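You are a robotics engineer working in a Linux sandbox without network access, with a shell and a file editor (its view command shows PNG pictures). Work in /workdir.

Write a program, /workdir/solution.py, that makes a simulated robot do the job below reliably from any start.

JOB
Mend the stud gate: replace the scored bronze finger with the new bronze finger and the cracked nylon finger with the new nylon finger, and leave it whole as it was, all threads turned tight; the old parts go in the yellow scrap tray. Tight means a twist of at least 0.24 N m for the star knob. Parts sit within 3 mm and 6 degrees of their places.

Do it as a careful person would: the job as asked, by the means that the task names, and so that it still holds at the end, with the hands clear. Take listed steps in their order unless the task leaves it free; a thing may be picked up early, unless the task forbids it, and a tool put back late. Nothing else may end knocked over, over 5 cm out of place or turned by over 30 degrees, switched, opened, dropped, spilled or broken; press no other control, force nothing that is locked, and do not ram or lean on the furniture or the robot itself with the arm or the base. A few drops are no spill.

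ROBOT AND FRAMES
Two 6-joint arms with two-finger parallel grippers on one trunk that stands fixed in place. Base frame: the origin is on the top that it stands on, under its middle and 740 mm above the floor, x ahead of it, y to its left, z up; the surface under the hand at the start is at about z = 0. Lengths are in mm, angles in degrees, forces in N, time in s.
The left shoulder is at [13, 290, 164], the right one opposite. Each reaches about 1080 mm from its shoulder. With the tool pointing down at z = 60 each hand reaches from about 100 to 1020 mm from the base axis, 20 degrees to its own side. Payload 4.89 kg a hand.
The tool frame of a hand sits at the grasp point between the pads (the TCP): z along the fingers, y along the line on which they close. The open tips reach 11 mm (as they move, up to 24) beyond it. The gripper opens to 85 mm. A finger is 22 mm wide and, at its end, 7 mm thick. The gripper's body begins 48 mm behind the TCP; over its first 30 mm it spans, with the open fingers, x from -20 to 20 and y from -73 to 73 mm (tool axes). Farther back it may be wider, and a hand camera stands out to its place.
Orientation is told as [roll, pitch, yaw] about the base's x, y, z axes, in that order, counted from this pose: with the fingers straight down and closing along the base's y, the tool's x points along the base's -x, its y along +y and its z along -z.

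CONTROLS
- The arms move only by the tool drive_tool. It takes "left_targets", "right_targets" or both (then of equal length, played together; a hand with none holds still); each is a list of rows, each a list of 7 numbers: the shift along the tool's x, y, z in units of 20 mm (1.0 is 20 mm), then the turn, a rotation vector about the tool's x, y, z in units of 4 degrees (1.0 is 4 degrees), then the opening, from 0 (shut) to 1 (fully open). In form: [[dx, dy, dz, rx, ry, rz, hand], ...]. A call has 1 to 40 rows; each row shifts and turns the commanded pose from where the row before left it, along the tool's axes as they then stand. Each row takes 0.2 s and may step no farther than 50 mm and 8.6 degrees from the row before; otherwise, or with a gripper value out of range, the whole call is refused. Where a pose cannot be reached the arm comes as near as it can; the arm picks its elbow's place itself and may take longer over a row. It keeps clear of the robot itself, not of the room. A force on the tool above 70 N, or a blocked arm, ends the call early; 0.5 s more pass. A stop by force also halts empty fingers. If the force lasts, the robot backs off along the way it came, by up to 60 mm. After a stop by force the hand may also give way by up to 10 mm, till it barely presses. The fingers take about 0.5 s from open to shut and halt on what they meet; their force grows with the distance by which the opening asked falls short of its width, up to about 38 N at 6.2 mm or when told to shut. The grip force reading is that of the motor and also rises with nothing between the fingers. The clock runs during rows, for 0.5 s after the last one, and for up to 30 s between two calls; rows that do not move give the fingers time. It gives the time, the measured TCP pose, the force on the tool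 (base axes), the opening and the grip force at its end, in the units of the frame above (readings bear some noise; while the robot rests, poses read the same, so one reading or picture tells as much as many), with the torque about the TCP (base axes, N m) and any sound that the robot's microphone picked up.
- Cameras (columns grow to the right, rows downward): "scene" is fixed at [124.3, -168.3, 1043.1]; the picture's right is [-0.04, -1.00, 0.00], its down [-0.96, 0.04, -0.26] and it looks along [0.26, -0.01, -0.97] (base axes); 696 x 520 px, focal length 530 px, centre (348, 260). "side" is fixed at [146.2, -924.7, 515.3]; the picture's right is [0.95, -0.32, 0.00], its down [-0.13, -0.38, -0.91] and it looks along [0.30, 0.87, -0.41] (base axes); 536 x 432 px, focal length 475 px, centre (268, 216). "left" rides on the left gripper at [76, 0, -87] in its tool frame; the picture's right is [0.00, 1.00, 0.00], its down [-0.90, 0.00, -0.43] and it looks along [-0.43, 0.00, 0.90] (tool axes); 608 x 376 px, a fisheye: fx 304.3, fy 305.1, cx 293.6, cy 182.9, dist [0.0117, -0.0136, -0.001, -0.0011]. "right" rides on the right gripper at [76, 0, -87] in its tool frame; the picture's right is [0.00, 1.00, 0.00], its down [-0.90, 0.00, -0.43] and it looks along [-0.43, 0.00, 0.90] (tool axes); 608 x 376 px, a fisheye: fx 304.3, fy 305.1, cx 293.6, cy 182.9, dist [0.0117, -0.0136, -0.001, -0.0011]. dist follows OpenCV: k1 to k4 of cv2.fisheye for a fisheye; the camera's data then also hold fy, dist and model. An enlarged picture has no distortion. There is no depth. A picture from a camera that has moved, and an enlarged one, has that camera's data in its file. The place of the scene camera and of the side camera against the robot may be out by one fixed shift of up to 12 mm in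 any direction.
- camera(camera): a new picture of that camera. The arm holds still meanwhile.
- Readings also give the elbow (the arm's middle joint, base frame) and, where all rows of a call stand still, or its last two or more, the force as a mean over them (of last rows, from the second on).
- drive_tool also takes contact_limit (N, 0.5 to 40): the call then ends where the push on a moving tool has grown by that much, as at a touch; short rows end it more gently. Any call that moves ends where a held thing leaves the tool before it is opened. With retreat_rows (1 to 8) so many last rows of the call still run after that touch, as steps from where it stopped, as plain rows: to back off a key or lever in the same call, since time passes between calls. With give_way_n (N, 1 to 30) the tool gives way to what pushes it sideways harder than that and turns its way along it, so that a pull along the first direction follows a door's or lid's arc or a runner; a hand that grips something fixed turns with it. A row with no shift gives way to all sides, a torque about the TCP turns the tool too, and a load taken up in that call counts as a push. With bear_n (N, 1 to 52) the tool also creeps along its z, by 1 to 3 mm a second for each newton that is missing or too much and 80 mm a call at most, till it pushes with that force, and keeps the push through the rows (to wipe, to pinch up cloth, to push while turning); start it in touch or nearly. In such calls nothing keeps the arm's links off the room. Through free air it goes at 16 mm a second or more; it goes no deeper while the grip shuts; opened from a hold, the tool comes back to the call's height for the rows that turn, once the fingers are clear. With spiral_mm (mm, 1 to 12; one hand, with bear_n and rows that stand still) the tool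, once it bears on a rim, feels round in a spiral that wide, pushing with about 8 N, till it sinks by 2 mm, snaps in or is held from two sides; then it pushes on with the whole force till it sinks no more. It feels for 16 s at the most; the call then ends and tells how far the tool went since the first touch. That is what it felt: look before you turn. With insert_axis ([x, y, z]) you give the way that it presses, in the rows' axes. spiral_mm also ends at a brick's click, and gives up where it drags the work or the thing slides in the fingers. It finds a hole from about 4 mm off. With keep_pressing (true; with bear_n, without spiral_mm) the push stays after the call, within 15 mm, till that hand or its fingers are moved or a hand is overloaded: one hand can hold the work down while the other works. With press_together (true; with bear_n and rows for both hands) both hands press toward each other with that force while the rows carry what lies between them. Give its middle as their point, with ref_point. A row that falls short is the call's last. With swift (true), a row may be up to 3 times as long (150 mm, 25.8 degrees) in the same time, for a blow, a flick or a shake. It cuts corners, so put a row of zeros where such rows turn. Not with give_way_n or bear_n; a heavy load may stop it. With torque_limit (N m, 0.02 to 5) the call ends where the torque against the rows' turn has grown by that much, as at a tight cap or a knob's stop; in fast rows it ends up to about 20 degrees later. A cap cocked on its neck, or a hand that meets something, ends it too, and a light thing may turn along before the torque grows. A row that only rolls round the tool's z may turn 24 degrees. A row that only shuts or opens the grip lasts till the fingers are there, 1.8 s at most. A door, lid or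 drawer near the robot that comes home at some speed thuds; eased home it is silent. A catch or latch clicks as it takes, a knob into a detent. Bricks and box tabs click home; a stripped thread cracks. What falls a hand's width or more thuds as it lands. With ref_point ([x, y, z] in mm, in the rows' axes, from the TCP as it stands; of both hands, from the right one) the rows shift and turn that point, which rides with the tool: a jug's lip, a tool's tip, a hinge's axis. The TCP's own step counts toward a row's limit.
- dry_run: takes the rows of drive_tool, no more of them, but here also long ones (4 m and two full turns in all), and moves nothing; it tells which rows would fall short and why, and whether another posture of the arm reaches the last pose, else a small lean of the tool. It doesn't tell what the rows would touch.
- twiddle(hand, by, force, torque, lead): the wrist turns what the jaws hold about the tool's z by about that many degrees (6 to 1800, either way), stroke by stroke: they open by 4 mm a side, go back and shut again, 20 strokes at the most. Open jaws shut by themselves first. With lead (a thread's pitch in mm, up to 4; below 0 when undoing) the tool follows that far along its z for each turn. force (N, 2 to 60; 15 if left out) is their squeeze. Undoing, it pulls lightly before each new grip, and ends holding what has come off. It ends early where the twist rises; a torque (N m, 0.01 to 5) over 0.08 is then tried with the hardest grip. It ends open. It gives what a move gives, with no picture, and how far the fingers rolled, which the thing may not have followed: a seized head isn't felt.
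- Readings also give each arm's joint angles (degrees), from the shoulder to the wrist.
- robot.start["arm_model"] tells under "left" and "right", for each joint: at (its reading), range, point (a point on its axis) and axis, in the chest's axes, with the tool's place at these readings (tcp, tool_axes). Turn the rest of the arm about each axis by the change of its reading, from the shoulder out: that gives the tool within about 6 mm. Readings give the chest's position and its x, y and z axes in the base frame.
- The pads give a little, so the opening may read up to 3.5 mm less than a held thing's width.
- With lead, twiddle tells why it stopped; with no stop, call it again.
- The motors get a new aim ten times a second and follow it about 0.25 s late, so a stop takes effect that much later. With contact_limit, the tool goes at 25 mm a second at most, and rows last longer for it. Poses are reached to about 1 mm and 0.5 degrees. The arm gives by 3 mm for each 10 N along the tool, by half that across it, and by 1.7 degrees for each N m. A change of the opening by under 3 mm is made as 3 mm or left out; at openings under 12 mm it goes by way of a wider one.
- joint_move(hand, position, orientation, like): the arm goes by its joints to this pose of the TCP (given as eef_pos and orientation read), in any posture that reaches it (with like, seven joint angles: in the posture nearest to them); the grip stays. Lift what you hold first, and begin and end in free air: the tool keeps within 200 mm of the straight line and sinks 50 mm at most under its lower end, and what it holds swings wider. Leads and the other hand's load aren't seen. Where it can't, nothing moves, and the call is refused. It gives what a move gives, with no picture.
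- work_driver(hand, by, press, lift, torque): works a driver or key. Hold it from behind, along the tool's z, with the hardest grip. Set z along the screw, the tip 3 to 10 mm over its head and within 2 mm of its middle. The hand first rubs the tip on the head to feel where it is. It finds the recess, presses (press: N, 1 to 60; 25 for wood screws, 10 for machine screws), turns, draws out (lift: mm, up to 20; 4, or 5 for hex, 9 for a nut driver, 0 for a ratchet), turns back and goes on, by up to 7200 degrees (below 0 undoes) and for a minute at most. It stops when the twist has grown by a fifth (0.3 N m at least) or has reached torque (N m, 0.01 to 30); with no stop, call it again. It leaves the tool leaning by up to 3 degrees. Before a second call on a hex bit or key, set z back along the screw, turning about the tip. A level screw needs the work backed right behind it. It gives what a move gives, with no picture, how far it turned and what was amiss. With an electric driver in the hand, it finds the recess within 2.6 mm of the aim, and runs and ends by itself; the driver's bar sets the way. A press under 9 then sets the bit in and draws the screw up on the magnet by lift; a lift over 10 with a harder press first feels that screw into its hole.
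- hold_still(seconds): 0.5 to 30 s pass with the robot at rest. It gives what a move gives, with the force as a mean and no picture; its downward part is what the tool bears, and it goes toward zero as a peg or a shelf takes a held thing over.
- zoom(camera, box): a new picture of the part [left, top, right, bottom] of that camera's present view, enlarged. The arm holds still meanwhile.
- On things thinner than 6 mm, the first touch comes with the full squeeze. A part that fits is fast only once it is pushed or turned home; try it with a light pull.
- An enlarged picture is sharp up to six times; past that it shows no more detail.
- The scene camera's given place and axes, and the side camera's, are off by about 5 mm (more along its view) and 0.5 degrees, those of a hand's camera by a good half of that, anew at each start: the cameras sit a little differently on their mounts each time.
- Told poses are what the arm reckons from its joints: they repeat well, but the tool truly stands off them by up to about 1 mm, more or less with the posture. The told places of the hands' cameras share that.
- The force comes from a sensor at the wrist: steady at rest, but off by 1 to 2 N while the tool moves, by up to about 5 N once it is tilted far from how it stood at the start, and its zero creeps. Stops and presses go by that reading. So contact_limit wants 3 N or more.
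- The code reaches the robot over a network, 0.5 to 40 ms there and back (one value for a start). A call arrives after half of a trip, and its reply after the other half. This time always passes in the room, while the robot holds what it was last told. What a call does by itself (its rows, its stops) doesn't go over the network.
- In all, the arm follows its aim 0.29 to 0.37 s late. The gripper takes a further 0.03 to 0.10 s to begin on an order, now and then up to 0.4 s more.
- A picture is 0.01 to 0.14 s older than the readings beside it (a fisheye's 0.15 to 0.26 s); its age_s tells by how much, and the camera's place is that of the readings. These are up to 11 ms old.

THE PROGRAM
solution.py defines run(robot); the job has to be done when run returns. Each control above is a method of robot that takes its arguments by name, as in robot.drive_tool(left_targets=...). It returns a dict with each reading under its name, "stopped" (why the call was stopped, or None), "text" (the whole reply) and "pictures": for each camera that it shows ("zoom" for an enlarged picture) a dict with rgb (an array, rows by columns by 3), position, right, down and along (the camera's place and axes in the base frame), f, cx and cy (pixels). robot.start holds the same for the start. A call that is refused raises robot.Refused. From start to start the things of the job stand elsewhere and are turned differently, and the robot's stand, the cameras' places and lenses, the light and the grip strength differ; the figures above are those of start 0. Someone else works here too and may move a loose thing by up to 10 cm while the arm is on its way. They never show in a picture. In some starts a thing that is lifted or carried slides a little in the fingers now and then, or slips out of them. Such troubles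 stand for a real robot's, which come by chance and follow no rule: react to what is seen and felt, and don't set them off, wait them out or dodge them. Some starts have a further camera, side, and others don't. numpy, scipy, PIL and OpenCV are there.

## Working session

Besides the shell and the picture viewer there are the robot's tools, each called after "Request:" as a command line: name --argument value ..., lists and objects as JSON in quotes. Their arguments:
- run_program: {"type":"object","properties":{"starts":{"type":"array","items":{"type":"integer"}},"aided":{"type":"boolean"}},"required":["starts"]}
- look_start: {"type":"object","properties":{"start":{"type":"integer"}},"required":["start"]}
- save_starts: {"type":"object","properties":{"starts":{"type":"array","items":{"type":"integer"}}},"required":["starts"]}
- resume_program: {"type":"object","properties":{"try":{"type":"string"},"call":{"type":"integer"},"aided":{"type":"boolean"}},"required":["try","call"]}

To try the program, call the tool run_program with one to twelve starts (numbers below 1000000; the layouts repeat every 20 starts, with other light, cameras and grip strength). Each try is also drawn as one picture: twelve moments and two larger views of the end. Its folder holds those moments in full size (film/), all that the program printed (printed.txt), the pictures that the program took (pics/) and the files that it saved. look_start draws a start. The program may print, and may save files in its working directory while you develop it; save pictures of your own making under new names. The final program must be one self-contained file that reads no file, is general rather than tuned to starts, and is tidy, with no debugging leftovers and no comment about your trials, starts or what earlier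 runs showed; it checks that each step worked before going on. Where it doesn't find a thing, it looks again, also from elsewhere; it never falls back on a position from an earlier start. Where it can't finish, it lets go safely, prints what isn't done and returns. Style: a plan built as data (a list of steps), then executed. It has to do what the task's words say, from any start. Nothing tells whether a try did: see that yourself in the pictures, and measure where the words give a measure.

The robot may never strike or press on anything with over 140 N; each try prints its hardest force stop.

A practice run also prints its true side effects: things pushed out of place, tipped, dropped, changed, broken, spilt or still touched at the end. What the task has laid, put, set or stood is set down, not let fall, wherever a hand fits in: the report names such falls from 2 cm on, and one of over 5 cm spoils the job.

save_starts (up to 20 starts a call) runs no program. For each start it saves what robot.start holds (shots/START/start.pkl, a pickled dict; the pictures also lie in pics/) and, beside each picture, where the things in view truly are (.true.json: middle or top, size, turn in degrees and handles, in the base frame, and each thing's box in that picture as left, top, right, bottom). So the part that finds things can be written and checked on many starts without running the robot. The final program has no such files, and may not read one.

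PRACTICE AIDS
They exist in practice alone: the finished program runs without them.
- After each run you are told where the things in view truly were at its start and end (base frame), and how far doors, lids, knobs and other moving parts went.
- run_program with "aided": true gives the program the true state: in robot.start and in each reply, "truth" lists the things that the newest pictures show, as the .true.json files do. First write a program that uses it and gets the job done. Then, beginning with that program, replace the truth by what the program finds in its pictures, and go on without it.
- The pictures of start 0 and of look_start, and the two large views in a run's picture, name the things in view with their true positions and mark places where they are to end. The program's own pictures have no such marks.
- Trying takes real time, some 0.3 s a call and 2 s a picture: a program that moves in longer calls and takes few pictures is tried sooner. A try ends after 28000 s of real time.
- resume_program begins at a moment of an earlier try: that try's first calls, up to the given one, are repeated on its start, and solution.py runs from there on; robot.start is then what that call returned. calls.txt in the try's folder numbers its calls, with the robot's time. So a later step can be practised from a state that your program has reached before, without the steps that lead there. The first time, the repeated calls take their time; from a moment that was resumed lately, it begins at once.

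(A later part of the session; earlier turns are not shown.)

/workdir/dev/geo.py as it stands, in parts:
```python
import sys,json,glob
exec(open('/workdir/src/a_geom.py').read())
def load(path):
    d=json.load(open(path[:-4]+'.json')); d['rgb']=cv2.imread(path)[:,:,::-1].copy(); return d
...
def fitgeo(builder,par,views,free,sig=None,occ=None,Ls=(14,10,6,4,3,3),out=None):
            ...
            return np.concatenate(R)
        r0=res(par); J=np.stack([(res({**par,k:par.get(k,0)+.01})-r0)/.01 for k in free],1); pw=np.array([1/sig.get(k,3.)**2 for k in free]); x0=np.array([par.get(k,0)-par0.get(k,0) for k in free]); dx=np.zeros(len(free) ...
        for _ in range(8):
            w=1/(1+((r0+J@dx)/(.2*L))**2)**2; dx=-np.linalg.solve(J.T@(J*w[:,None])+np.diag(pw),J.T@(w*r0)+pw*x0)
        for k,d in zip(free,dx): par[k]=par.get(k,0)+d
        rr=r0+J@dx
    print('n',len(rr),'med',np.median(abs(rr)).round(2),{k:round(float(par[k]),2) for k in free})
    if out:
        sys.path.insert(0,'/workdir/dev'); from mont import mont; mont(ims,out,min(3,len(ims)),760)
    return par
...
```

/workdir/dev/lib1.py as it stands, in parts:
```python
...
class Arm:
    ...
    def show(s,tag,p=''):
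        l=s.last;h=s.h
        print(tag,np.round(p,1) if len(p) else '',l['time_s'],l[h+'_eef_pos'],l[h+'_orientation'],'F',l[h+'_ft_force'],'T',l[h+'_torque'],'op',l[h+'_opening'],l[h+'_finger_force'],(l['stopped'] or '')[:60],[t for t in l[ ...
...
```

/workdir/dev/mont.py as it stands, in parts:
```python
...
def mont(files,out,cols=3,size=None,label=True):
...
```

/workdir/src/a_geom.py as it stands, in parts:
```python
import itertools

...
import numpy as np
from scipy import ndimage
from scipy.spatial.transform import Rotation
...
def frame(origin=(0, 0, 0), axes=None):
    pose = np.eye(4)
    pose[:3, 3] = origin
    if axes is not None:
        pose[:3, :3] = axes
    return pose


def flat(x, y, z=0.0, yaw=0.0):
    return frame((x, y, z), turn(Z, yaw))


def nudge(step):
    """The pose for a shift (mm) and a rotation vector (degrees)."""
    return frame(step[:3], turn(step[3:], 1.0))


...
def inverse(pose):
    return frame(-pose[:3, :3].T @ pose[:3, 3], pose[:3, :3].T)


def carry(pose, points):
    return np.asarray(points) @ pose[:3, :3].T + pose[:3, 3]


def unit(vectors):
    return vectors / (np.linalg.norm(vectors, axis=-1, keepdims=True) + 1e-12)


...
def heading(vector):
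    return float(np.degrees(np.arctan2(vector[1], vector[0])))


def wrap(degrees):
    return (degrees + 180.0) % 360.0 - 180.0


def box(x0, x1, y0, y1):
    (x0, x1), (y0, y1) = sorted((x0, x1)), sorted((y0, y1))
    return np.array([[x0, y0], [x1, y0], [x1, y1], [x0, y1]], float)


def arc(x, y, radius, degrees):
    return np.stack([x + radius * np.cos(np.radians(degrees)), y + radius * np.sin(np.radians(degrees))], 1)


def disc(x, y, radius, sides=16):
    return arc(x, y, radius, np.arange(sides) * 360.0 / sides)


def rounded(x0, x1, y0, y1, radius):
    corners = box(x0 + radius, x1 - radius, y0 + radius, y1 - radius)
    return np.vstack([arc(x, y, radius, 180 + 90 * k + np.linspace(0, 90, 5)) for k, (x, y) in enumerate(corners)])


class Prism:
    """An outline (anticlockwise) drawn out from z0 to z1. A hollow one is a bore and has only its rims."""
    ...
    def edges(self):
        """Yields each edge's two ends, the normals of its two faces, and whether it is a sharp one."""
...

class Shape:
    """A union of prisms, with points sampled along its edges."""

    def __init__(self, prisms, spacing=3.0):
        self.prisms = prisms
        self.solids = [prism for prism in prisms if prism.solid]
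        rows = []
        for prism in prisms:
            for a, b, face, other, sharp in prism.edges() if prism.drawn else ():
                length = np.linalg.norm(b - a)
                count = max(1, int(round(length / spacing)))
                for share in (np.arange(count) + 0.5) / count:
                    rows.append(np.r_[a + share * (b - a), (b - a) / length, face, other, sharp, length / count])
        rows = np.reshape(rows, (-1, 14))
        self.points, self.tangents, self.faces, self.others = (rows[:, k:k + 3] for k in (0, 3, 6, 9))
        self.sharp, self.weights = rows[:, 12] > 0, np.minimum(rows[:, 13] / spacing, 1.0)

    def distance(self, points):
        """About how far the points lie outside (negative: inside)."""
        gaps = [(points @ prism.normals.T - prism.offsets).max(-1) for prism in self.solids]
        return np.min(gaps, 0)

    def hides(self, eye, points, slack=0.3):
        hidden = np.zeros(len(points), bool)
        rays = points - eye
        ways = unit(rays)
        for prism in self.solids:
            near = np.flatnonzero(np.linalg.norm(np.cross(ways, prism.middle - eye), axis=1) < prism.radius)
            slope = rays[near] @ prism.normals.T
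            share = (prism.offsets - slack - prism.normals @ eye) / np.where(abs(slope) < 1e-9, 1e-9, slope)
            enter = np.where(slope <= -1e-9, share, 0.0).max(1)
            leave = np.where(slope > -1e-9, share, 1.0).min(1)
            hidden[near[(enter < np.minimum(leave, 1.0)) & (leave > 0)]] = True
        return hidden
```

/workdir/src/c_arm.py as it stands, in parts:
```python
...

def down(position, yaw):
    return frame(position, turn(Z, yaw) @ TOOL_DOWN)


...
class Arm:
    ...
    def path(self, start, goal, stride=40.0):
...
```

View /workdir/view/a.png

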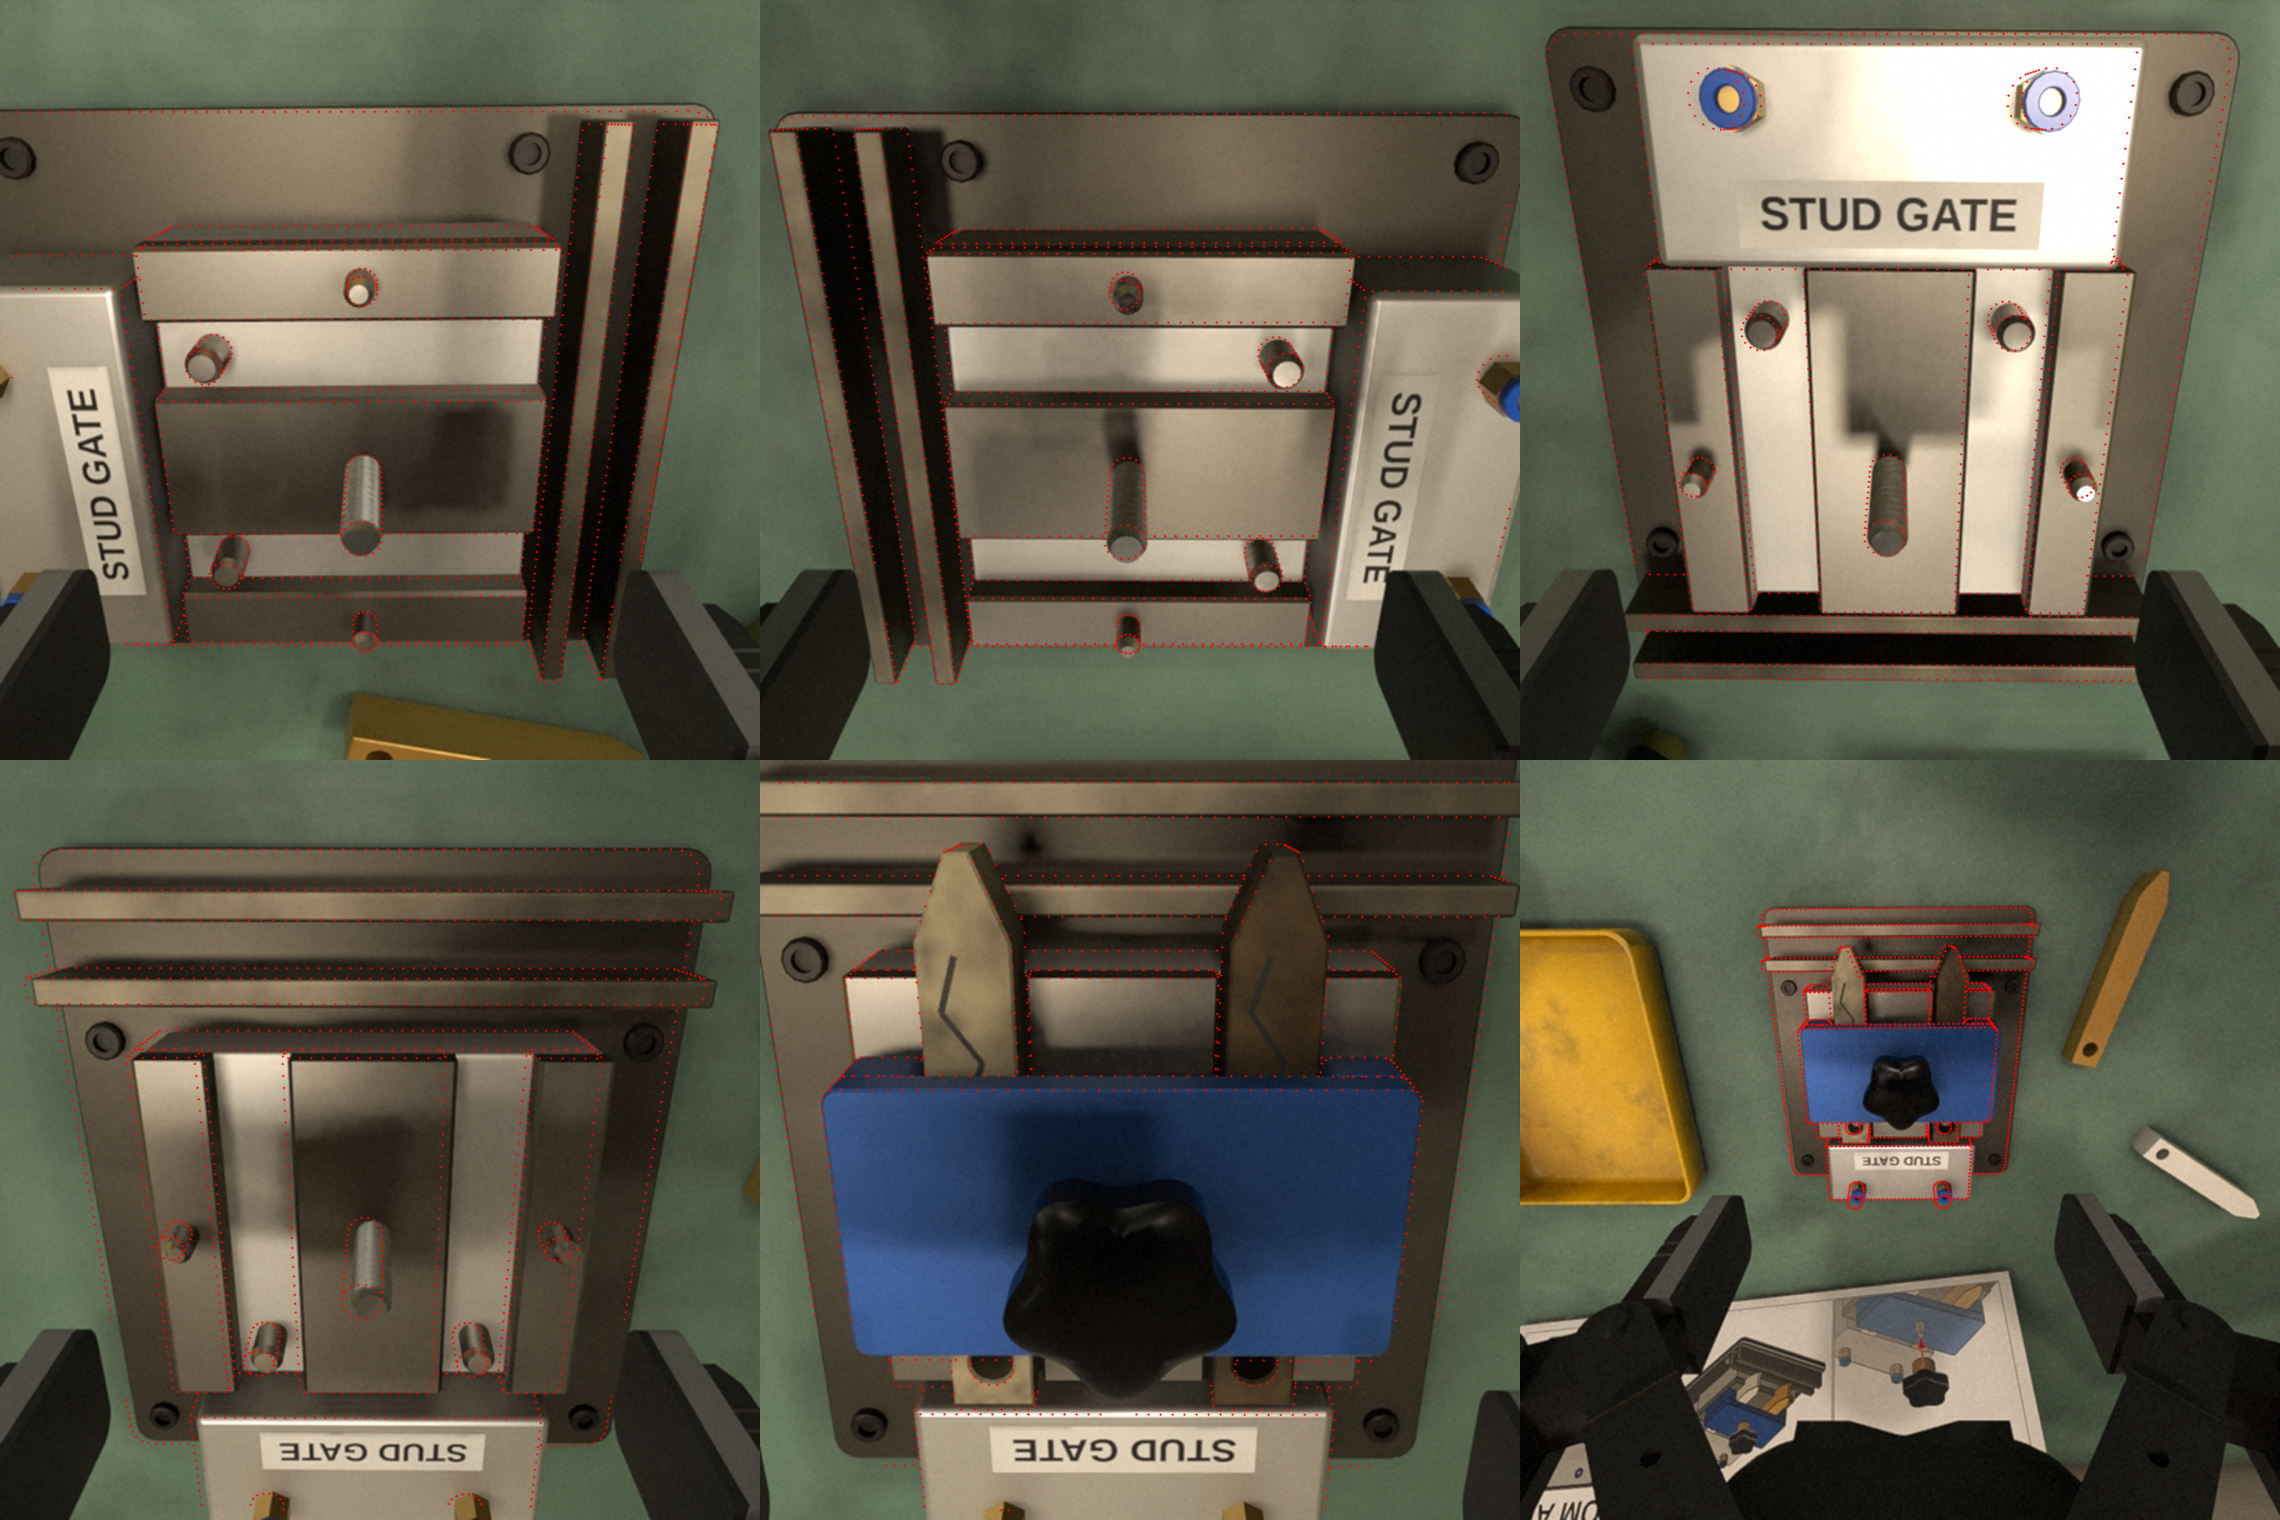

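```bash
cd /workdir && python3 - <<'E'
s=open('src/a_geom.py').read()
i=s.index('class Shape:')
s=s[:i]+'''class Shape:
    """A union of prisms, with points sampled along the edges that show."""

    def __init__(self, prisms, spacing=2.5):
        self.solids = [prism for prism in prisms if prism.solid]
        self.radius = max(np.linalg.norm(prism.middle) + prism.radius for prism in prisms)
        rows = []
        for prism in prisms:
            for a, b, face, other, sharp in prism.edges() if prism.drawn else ():
                length = np.linalg.norm(b - a)
                count = max(1, int(round(length / spacing)))
                for share in (np.arange(count) + 0.5) / count:
                    rows.append(np.r_[a + share * (b - a), (b - a) / length, face, other, sharp, length / count])
        rows = np.array(rows)
        rows = rows[self.distance(rows[:, :3] + 0.3 * (rows[:, 6:9] + rows[:, 9:12])) > 0.1]
        self.points, self.tangents, self.faces, self.others = (rows[:, k:k + 3] for k in (0, 3, 6, 9))
        self.sharp, self.weights = rows[:, 12] > 0, np.minimum(rows[:, 13] / spacing, 1.0)

    def distance(self, points):
        """About how far the points lie outside (negative: inside)."""
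        return np.min([(points @ prism.normals.T - prism.offsets).max(-1) for prism in self.solids], 0)

    def entry(self, eye, rays, shrink=0.0):
        """At what share of its length each ray from the eye first enters (inf: never)."""
        first, ways = np.full(len(rays), np.inf), unit(rays)
        for prism in self.solids:
            middle = prism.middle - eye
            near = np.flatnonzero(middle @ middle - (ways @ middle) ** 2 < prism.radius ** 2)
            slope = rays[near] @ prism.normals.T
            share = (prism.offsets - shrink - prism.normals @ eye) / np.where(abs(slope) < 1e-9, 1e-9, slope)
            enter = np.where(slope <= -1e-9, share, 0.0).max(1)
            leave = np.where(slope > -1e-9, share, np.inf).min(1)
            first[near] = np.minimum(first[near], np.where(enter < leave, enter, np.inf))
        return first
'''
open('src/a_geom.py','w').write(s)
E
cat > src/b_parts.py <<'E'


# ---------------------------------------------------------------- the parts' shapes (mm)

SIDES = (1, -1)
SLOT_Y = 26.0
GATE = Shape(
    [Prism(rounded(-80, 90, -75, 75, 6), 0, 8), Prism(box(-40.3, 45.5, -50, 50), 8, 30),
     Prism(box(-40.3, 45.5, -17, 17), 30, 38), Prism(box(47, 85, -43.3, 43.3), 8, 46.5), Prism(disc(0, 0, 4), 38, 68)]
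    + [Prism(box(x - 2.6, x + 2.6, -72, 72), 8, 28) for x in (-52, -69)]
    + [prism for side in SIDES for prism in (
        Prism(box(-40.3, 45.5, side * 35, side * 49.5), 30, 38), Prism(disc(33, side * SLOT_Y, 3.8), 30, 43),
        Prism(disc(0, side * 43, 2.9), 38, 47), Prism(disc(75, side * SLOT_Y, 5.5), 46.5, 63, drawn=False))])
FINGER = Shape([Prism([[52.5, 8], [-38.7, 8], [-52.5, 2.1], [-52.5, -2.1], [-38.7, -8], [52.5, -8]], -10, 10),
                Prism(disc(42.5, 0, 4.25), -10, 10, hollow=True)])
COVER = Shape([Prism(rounded(-26, 26, -50, 50, 2.5), 2.25, 10.25), Prism(disc(0, 0, 5), 2.25, 10.25, hollow=True)]
              + [Prism(rounded(-26, 26, *sorted((side * 36, side * 50)), 2.5), -10.25, 2.25) for side in SIDES])
LOBES = np.arange(0, 360, 9.0)
KNOB = Shape([Prism(arc(0, 0, 16.4 + 1.8 * np.cos(np.radians(5 * LOBES)), LOBES), 1.5, 12.5, solid=False),
              Prism(disc(0, 0, 14.6), 1.5, 12.5, drawn=False), Prism(disc(0, 0, 9), -13, 1.5)], 2.0)
TRAY = Shape([Prism(rounded(-85, 85, -65, 65, 10), 0, 30, solid=False), Prism(box(-82, 82, -62, 62), 0, 4, drawn=False),
              Prism(rounded(-82, 82, -62, 62, 7), 4, 30, hollow=True)]
             + [Prism(wall, 0, 30, drawn=False) for side in SIDES
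                for wall in (box(side * 82, side * 85, -58, 58), box(-78, 78, side * 62, side * 65))], 4.0)
GRIPPER_AXES = frame(axes=np.stack([Y, Z, X], 1))


def tip_reach(opening):
    """How far the jaws' tips stand beyond the grasp point."""
    return np.sqrt(57.5 ** 2 - (opening / 2 - 5.5) ** 2) - 33.2


@functools.lru_cache(None)
def gripper(opening):
    """The gripper at an opening, in GRIPPER_AXES of the tool."""
    jaw, tip = opening / 2, tip_reach(opening)
    outlines = [(11, box(jaw, jaw + 7.5, tip - 37.5, tip)),
                (10, [[jaw + 2, tip - 37], [jaw + 8, tip - 18], [jaw + 32, tip - 47], [68, tip - 92], [30, -90]]),
                (20, [[jaw + 2, tip - 40], [jaw + 14, tip - 42], [22, -84], [7, -75]])]
    prisms = [Prism(box(-38, 38, -145, -63), -20, 20), Prism(box(-26, 26, -145, -68), -40, 40),
              Prism(box(-22, 22, -122, -72), -60, -40)]
    for side in SIDES:
        for half_width, outline in outlines:
            outline = np.array(outline, float) * [side, 1]
            prisms.append(Prism(outline[ConvexHull(outline).vertices], -half_width, half_width))
    return Shape(prisms, 9.0)
E
sed -i 's/^import itertools/import functools\nimport itertools/; s/^from scipy import ndimage/from scipy import ndimage\nfrom scipy.spatial import ConvexHull/' src/a_geom.py
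cat > /tmp/q.py <<'E'
import pickle,sys,json
sys.path.insert(0,'dev'); from mont import mont
for f in 'a_geom b_parts c_arm'.split(): exec(open(f'src/{f}.py').read())
from geo import load
for f in 'a_geom b_parts c_arm'.split(): exec(open(f'src/{f}.py').read())
CAM=frame((76.1,-.9,-87.3),np.stack([Y,unit(np.array([-.903,0,-.4294])),unit(np.array([-.4294,0,.903]))],1))@nudge(np.array([2.1,.1,.4,.07,0,-.1]))
ims=[]
d=pickle.load(open('runs/010_start20/data.pkl','rb'))
for p,w in((d['views'][7][3],85),(load('runs/004_start0/pics/024_zoom.png'),35.5),(load('runs/006_start0/pics/123_zoom.png'),16),(load('runs/006_start0/pics/117_left.png'),16),(load('runs/004_start0/pics/040_left.png'),52),(load('runs/004_start0/pics/039_zoom.png'),52)):
    H,W=p['rgb'].shape[:2]; u,v=np.meshgrid(np.arange(W)+.5,np.arange(H)+.5); x=(u-p['cx'])/p['f']; y=(v-p['cy'])/p['f']
    if 'dist' in p: r=np.hypot(x,y); k=np.tan(np.minimum(r,1.5))/r; x,y=x*k,y*k
    T=inverse(GRIPPER_AXES)@CAM; rays=np.stack([x,y,x*0+1],-1).reshape(-1,3)@T[:3,:3].T
    t=gripper(w).entry(T[:3,3],rays).reshape(H,W); t=np.minimum(t,300).astype(np.float32)
    e=np.abs(cv2.Laplacian(t,cv2.CV_32F))>5
    im=(255*(p['rgb'][:,:,::-1]/255)**.6).astype(np.uint8); im[e]=(0,0,255); ims.append(im)
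mont(ims,'view/a.png',3,600)
E
python3 /tmp/q.py
```

```text
(no output)
```

View /workdir/view/a.png

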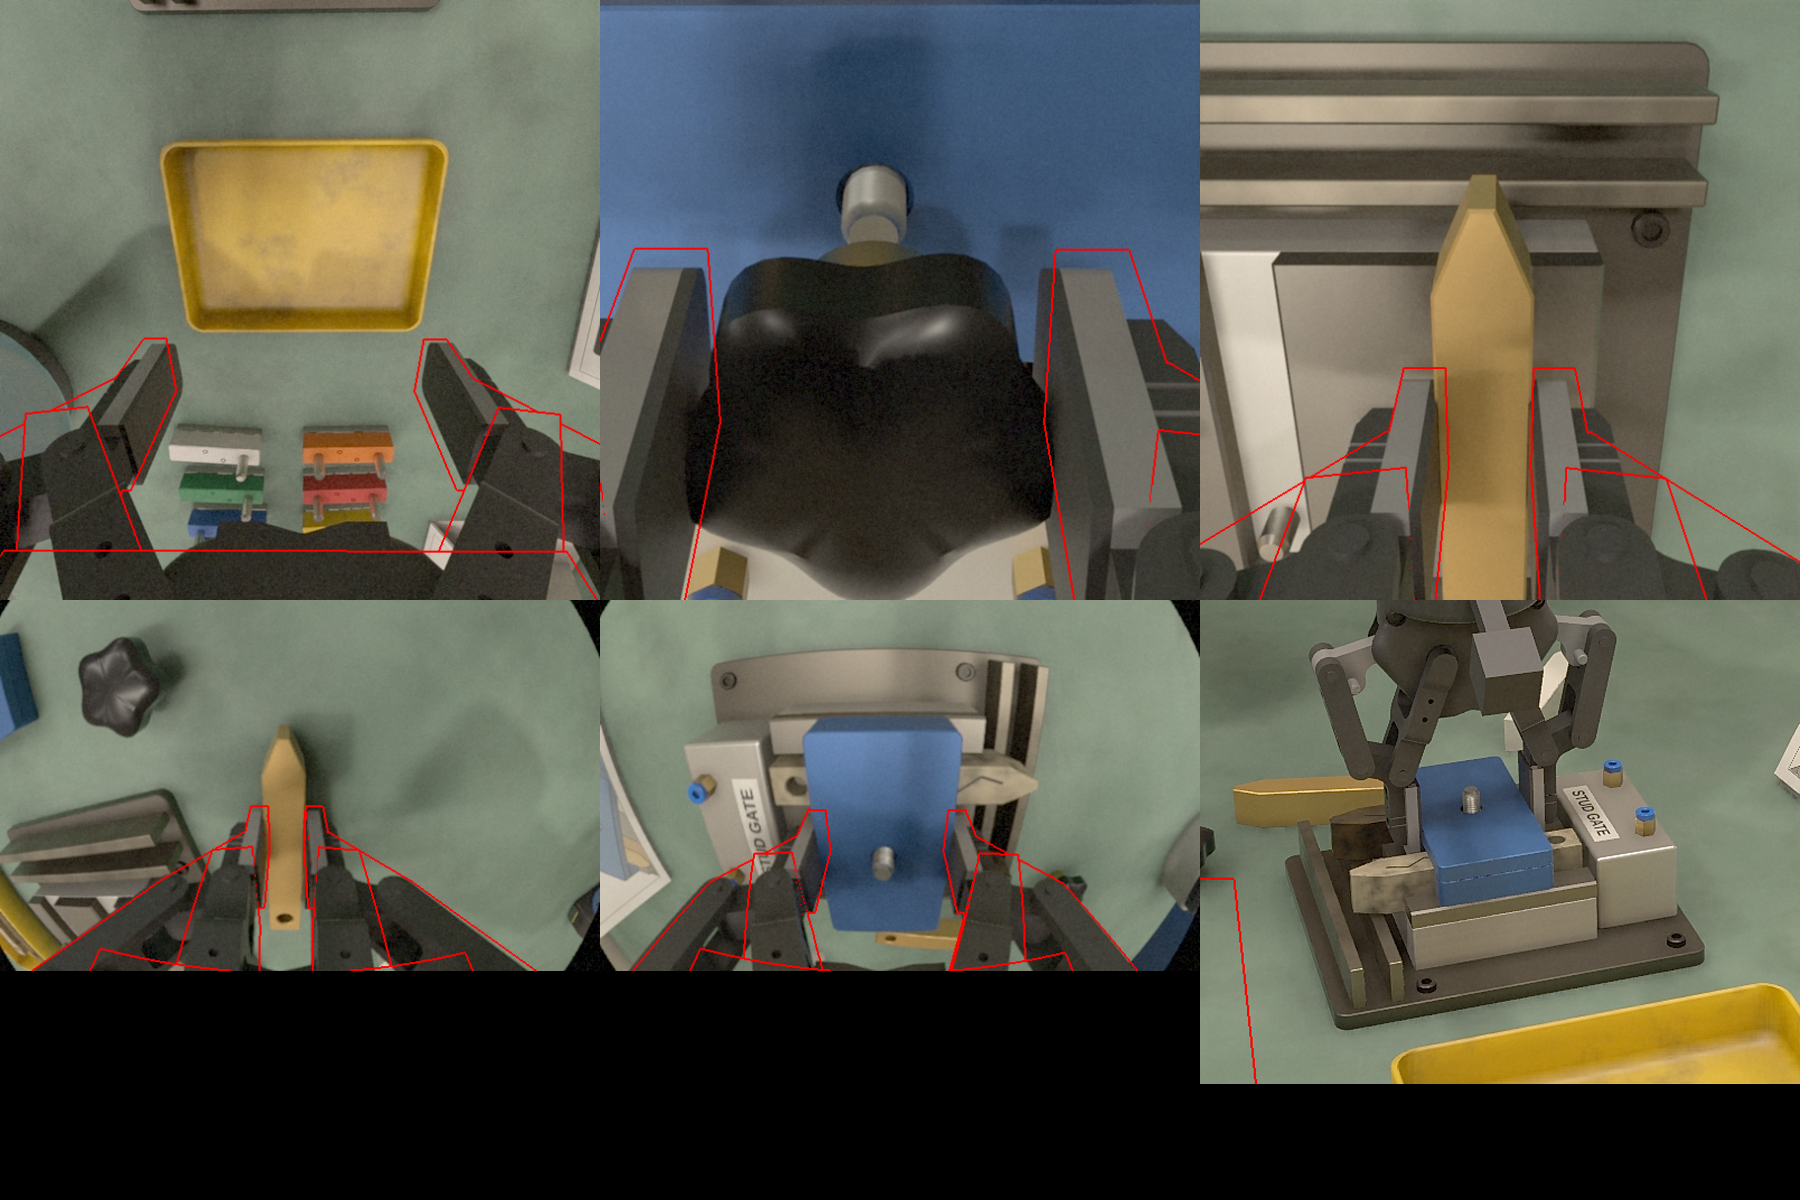

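```bash
cd /workdir && sed -i 's/Prism(box(-38, 38, -145, -63), -20, 20), Prism(box(-26, 26, -145, -68), -40, 40)/Prism(box(-38, 38, -145, -60), -23, 23), Prism(box(-26, 26, -145, -66), -40, 40)/' src/b_parts.py && cat > src/d_view.py <<'E'


# ---------------------------------------------------------------- pictures and edge fitting

class View:
    """One picture. The mount (shift and turn of the camera against its told place) is shared by a camera's views."""

    def __init__(self, picture, mount, arm=None):
        axes = np.stack([picture[name] for name in ("right", "down", "along")], 1)
        self.told, self.mount = frame(picture["position"], Rotation.from_matrix(axes).as_matrix()), mount
        self.focal, self.centre = picture["f"], np.array([picture["cx"], picture["cy"]])
        self.rgb = cv2.GaussianBlur(np.asarray(picture["rgb"], np.float32), (0, 0), 0.9)
        self.size = np.array(self.rgb.shape[1::-1])
        self.jaws = [(gripper(round(arm.opening)), arm.pose @ GRIPPER_AXES, -1.0)] if arm else []
        logs = np.log(self.rgb + 8)
        tones = np.dstack([logs[..., 0] - logs[..., 1], logs[..., 2] - logs[..., 1], logs[..., 1]])
        green = (tones[..., 0] < -0.08) & (tones[..., 1] < -0.02) & (tones[..., 2] > 3.6)
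        self.tones = tones - (np.median(tones[green], 0) if green.mean() > 0.02 else MAT_TONE)

    @property
    def pose(self):
        return self.told @ nudge(self.mount)

    def project(self, points):
        local = carry(inverse(self.pose), points)
        return local[..., :2] / np.maximum(local[..., 2:], 1e-3) * self.focal + self.centre

    def sample(self, image, points):
        """The image's values where the points (rows by columns by 3) appear."""
        pixels = (self.project(points) - 0.5).astype(np.float32)
        return cv2.remap(image, pixels[..., 0], pixels[..., 1], cv2.INTER_LINEAR, borderMode=cv2.BORDER_REPLICATE)

    def shows(self, points, things):
        pixels, eye = self.project(points), self.pose[:3, 3]
        shown = ((pixels > 4) & (pixels < self.size - 4)).all(1)
        for shape, pose, shrink in self.jaws + [(thing.shape, thing.pose, 0.3) for thing in things]:
            shown[shown] = shape.entry(carry(inverse(pose), eye), (points[shown] - eye) @ pose[:3, :3], shrink) >= 1
        return shown

    def edges(self, thing, things):
        """The visible edge points of a thing, the way across each edge as seen from here, and their weights."""
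        shape, eye = thing.shape, self.pose[:3, 3]
        toward = unit(carry(inverse(thing.pose), eye) - shape.points)
        first, second = (toward * shape.faces).sum(1), (toward * shape.others).sum(1)
        kept = np.flatnonzero((first * second < 0) | (shape.sharp & (first > 0.1) & (second > 0.1)))
        kept = kept[self.shows(carry(thing.pose, shape.points[kept]), things)]
        across = np.cross(shape.tangents[kept], toward[kept]) @ thing.pose[:3, :3].T
        weights = shape.weights[kept] * np.linalg.norm(across, axis=1)
        return carry(thing.pose, shape.points[kept]), unit(across), weights

    def crossings(self, points, across, reach):
        """Offsets (mm) and strengths of the picture's edges along short lines through the points."""
        rays = points - self.pose[:3, 3]
        pixel = np.median(rays @ self.pose[:3, 2]) / self.focal
        step = 0.7 * pixel
        offsets = np.arange(-int(reach / step) - 5, int(reach / step) + 6) * step
        line, along = points[:, None] + offsets[:, None] * across[:, None], np.cross(across, unit(rays))[:, None]
        profile = sum(self.sample(self.rgb, line + k * 1.3 * pixel * along) for k in (-1, 0, 1)) / 3
        change = np.linalg.norm(profile[:, 4:] - profile[:, :-4], axis=2)
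        before, here, after = change[:, :-2], change[:, 1:-1], change[:, 2:]
        contrast = np.maximum(here / (profile[:, 3:-3].mean(2) + 25) - 0.05, 0)
        vertex = np.clip(0.5 * (before - after) / (before - 2 * here + after - 1e-6), -0.5, 0.5)
        peaks = (here > before) & (here >= after)
        return offsets[3:-3] + vertex * step, peaks * contrast / (contrast + 0.12), pixel


def fit(movers, views, things, slack, reach, pivot=None, mount_slack=None):
    """Shifts and turns the movers as one body till their edges lie on those in the views.

    The slack is the expected error along and about the pivot's axes. With mount_slack the camera's mount is fitted too.
    Returns the share of the visible edges that the views confirm.
    """
    pivot = frame(movers[0].pose[:3, 3]) if pivot is None else pivot
    stiffness = np.diag(1 / np.maximum(np.r_[slack, mount_slack or [0] * 6], 1e-3) ** 2)
    moved, support = np.zeros(12), 0.0
    for span in np.geomspace(reach, 1.3, max(2, int(np.log2(reach)) + 2)):
        blocks = []
        for view, mover in itertools.product(views, movers):
            points, across, weights = view.edges(mover, things)
            if len(points) < 4:
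                continue
            lever = lambda at: np.hstack([across @ at[:3, :3], np.radians(np.cross(points - at[:3, 3], across) @ at[:3, :3])])
            blocks.append((np.hstack([lever(pivot), -lever(view.pose)]), weights, *view.crossings(points, across, 1.5 * span)))
        if not blocks:
            return 0.0
        step = np.zeros(12)
        for width in np.geomspace(span / 1.5, span / 3.5, 7):
            matrix, vector, found = stiffness.copy(), -stiffness @ moved, 0.0
            for slopes, weights, offsets, strengths, pixel in blocks:
                spread = max(width, 0.9 * pixel)
                pull = strengths * np.exp(-0.5 * ((offsets - (slopes @ step)[:, None]) / spread) ** 2)
                total = pull.sum(1) + 1e-9
                trust = weights * total / (total + 0.25) / spread ** 2 * 0.2
                matrix += slopes.T @ (slopes * trust[:, None])
                vector += slopes.T @ (trust * (pull * offsets).sum(1) / total)
                found += weights @ np.minimum(pull.max(1) / 0.4, 1)
            step = np.linalg.solve(matrix, vector)
        support = found / sum(block[1].sum() for block in blocks)
        moved += step
        views[0].mount += step[6:] * (mount_slack is not None)
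        for mover in movers:
            mover.pose = pivot @ nudge(step[:6]) @ inverse(pivot) @ mover.pose
    return support
E
cat > dev/base.py <<'E'
import pickle,sys,json,glob,time,types
sys.path.insert(0,'/workdir/dev'); from mont import mont
for f in sorted(glob.glob('/workdir/src/*.py')): exec(compile(open(f).read(),f,'exec'))
np.set_printoptions(precision=2,suppress=True,linewidth=200)
def loadpic(path):
    d=json.load(open(path[:-4]+'.json')); d['rgb']=cv2.imread(path)[:,:,::-1].copy(); return d
def draw(view,movers,things,scale=1,gamma=.7):
    im=(255*(view.rgb[:,:,::-1]/255)**gamma).astype(np.uint8); im=cv2.resize(im,None,fx=scale,fy=scale,interpolation=cv2.INTER_CUBIC)
    for m in movers:
        for u in view.project(view.edges(m,things)[0]): cv2.circle(im,(int((u[0]*scale-.5)*4),int((u[1]*scale-.5)*4)),3,(0,0,255),-1,cv2.LINE_AA,2)
    return im
def truth(tr,name): return [t for t in tr if t['name']==name][0]
NS=types.SimpleNamespace
E
cat > /tmp/q.py <<'E'
exec(open('dev/base.py').read())
MAT_TONE=np.array([-.2,-.15,4.6])
S={}
ims=[]
for k in range(20,32):
    d=pickle.load(open(f'runs/010_start{k}/data.pkl','rb')); mount=np.zeros(6)
    V=[View(p,mount,NS(pose=T,opening=o)) for _,T,o,p in d['views']]
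    g=np.array(truth(d['truth'],'gate cover')['centre']); G=flat(g[0]+2,g[1]-3,0,1)
    gate=NS(shape=GATE,pose=G,c='metal');cover=NS(shape=COVER,pose=G@flat(0,0,48.25),c='blue');knob=NS(shape=KNOB,pose=G@flat(0,0,71.5),c='black')
    ob=NS(shape=FINGER,pose=G@flat(-9.5,26,40),c='brown');on=NS(shape=FINGER,pose=G@flat(-9.5,-26,40),c='khaki')
    th=[gate,cover,ob,on,knob]; t0=time.time()
    s=fit(th[:4],V[1:5],th,[10,10,.1,0,0,5],10,mount_slack=[2.5,2.5,3.5,.4,.4,.4]); t1=time.time()-t0
    knob.pose=gate.pose@flat(0,0,71.5)
    out=f'{k} {s:.2f} {t1:.1f}s gate {gate.pose[:3,3]-[g[0],g[1],0]} {heading(gate.pose[:3,0]):.2f} mount {mount}'
    for i,n,c in((5,'new bronze finger','gold'),(6,'new nylon finger','white')):
        t=truth(d['truth'],n); f=NS(shape=FINGER,pose=flat(t['centre'][0]+3,t['centre'][1]-4,10,t['yaw']+90+4),c=c); th.append(f)
        s=fit([f],[V[i]],th,[10,10,0,0,0,10],10); out+=f' | {s:.2f} {f.pose[:2,3]-t["centre"][:2]} {wrap(heading(f.pose[:3,0])-t["yaw"]-90):.1f}'
    tray=NS(shape=TRAY,pose=flat(g[0]+15,g[1]-205),c='yellow'); th.append(tray); s=fit([tray],[V[7]],th,[10,10,0,0,0,10],10); out+=f' | {s:.2f} {tray.pose[:2,3]-g[:2]-[15,-205]}'
    print(out)
    if k in(20,25): ims+=[draw(V[i],th,th) for i in(2,5,7)]
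    for v in V[1:]:
        u,w=np.meshgrid(np.arange(2,608,3),np.arange(2,608,3)); rays=np.dstack([(u+.5-v.centre[0])/v.focal,(w+.5-v.centre[1])/v.focal,u*0+1]).reshape(-1,3)@v.pose[:3,:3].T; eye=v.pose[:3,3]
        D=[s.entry(carry(inverse(p),eye),rays@p[:3,:3]) for s,p in[(t.shape,t.pose) for t in th]+[v.jaws[0][:2]]]
        tb=-eye[2]/rays[:,2]; P=eye+rays*tb[:,None]; D.append(np.where((P[:,0]>190)&(P[:,0]<g[0]+110)&(P[:,1]<200)&(P[:,1]>g[1]-290),tb,np.inf)); D.append(tb*0+1e4)
        lab=np.argmin(D,0).reshape(u.shape)
        for j,c in enumerate([t.c for t in th]+['jaws','mat']):
            m=ndimage.binary_erosion(lab==j); S.setdefault(c,[]).append(v.tones[w[m],u[m]])
mont(ims,'view/a.png',3,600)
pickle.dump({c:np.vstack(x) for c,x in S.items()},open('/tmp/cols.pkl','wb'))
for c,x in S.items(): x=np.vstack(x); print(c,len(x),*[np.percentile(x[:,i],[2,16,50,84,98]) for i in range(3)])
E
python3 /tmp/q.py
```

```text
20 0.87 0.5s gate [-0.09  1.32 -0.  ] 0.57 mount [-0.53  0.48 -2.71 -0.13 -0.25 -0.14] | 0.92 [-0.24  1.23] 0.2 | 0.77 [-0.37  1.33] 1.0 | 0.88 [0.28 1.09]
21 0.88 0.5s gate [ 0.6   0.02 -0.  ] 0.45 mount [ 1.02  3.49 -1.07  0.02  0.17  0.04] | 0.95 [ 0.19 -0.02] 0.1 | 0.95 [ 0.44 -0.41] 0.3 | 0.93 [ 1.72 -1.74]
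22 0.88 0.5s gate [-1.37  0.4  -0.  ] 0.20 mount [-0.01  2.84  3.16 -0.21  0.02 -0.05] | 0.98 [-0.7   0.25] 0.4 | 0.98 [-1.21  0.49] -0.2 | 0.83 [-0.56 -0.35]
23 0.88 0.5s gate [-0.31 -0.22 -0.  ] 0.01 mount [-1.98 -2.04 -3.65  0.29 -0.17  0.04] | 0.97 [0.11 0.09] -0.0 | 0.99 [ 0.36 -0.22] 0.3 | 0.80 [-0.38 -0.55]
24 0.86 0.5s gate [ 1.67  0.71 -0.  ] 0.16 mount [ 0.69  3.25 -2.2  -0.15 -0.2  -0.13] | 0.98 [1.05 1.38] 0.2 | 0.76 [1.3 1.2] -0.1 | 0.91 [2.02 0.66]
25 0.87 0.5s gate [ 0.08 -0.43 -0.  ] 0.16 mount [-1.65  1.6   1.22  0.1  -0.19 -0.04] | 0.98 [ 0.03 -0.56] -0.1 | 0.82 [ 0.36 -0.4 ] -0.1 | 0.92 [ 0.33 -0.71]
26 0.87 0.5s gate [ 0.36  0.69 -0.  ] 0.07 mount [-0.88 -0.46 -0.21  0.25 -0.05  0.03] | 0.93 [0.71 0.59] 0.1 | 0.86 [0.61 0.07] -0.1 | 0.85 [0.78 0.17]
27 0.88 0.5s gate [-0.66  0.11 -0.  ] 0.01 mount [-1.12  0.88 -5.96 -0.05 -0.09 -0.03] | 0.92 [-0.6  -0.03] 0.0 | 0.85 [-0.76  0.64] -0.7 | 0.85 [-0.54 -0.5 ]
28 0.87 0.5s gate [ 0.31  0.05 -0.  ] -0.26 mount [ 0.97  4.18 -0.98  0.08  0.07  0.01] | 0.99 [ 0.73 -0.13] -0.1 | 0.94 [ 0.24 -0.64] -0.4 | 0.95 [ 0.26 -0.02]
29 0.85 0.5s gate [-0.26  1.18  0.  ] 0.02 mount [-1.65 -0.07 -0.38  0.15 -0.12  0.04] | 0.96 [-0.93  0.88] -0.4 | 0.97 [-0.48  1.21] -0.5 | 0.89 [0.13 0.89]
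30 0.88 0.5s gate [-0.62  0.19 -0.  ] 0.45 mount [ 1.25  0.22 -0.64  0.22 -0.21 -0.19] | 0.94 [-0.68 -0.17] -0.0 | 0.96 [-0.3   0.09] -0.1 | 0.87 [-0.29  0.11]
31 0.86 0.5s gate [-0.7  -0.26  0.  ] 0.15 mount [ 1.39 -0.63  0.52 -0.12  0.28  0.1 ] | 0.79 [-0.72 -0.62] -0.1 | 0.88 [-0.63 -0.54] 0.5 | 0.87 [-0.97 -0.73]
metal 200393 [0.08 0.2  0.24 0.27 0.46] [-0.18 -0.04  0.03  0.1   0.22] [-1.98 -0.89 -0.17  0.52  0.89]
blue 69148 [-0.38 -0.25 -0.2  -0.15  0.05] [0.44 0.59 0.63 0.66 0.68] [-1.4  -0.62 -0.2  -0.01  0.12]
brown 11261 [0.2  0.32 0.35 0.39 0.59] [-0.3  -0.16 -0.1  -0.03  0.12] [-2.18 -1.7  -0.73 -0.52  0.03]
khaki 10950 [0.22 0.26 0.28 0.31 0.49] [-0.27 -0.16 -0.07 -0.05  0.08] [-1.75 -0.91  0.03  0.22  0.37]
black 13331 [-0.03  0.19  0.21  0.26  0.46] [-0.08  0.06  0.12  0.15  0.38] [-2.06 -1.84 -1.36 -0.77 -0.19]
gold 22398 [0.22 0.31 0.42 0.48 0.67] [-0.77 -0.64 -0.5  -0.43 -0.29] [-1.01 -0.53  0.    0.54  0.78]
white 25073 [0.11 0.18 0.21 0.22 0.42] [-0.13 -0.04  0.06  0.07  0.08] [-0.63 -0.21  0.46  0.66  0.76]
yellow 162989 [0.26 0.4  0.43 0.53 0.65] [-2.   -1.4  -0.87 -0.62 -0.41] [-0.86 -0.36  0.18  0.38  0.47]
jaws 811852 [-0.03  0.07  0.17  0.23  0.43] [-0.22 -0.06  0.01  0.07  0.15] [-1.94 -1.61 -1.29 -0.42  0.38]
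mat 855371 [-0.03 -0.01  0.01  0.03  0.23] [-0.17 -0.01  0.    0.02  0.03] [-0.41 -0.17 -0.    0.12  0.21]
```

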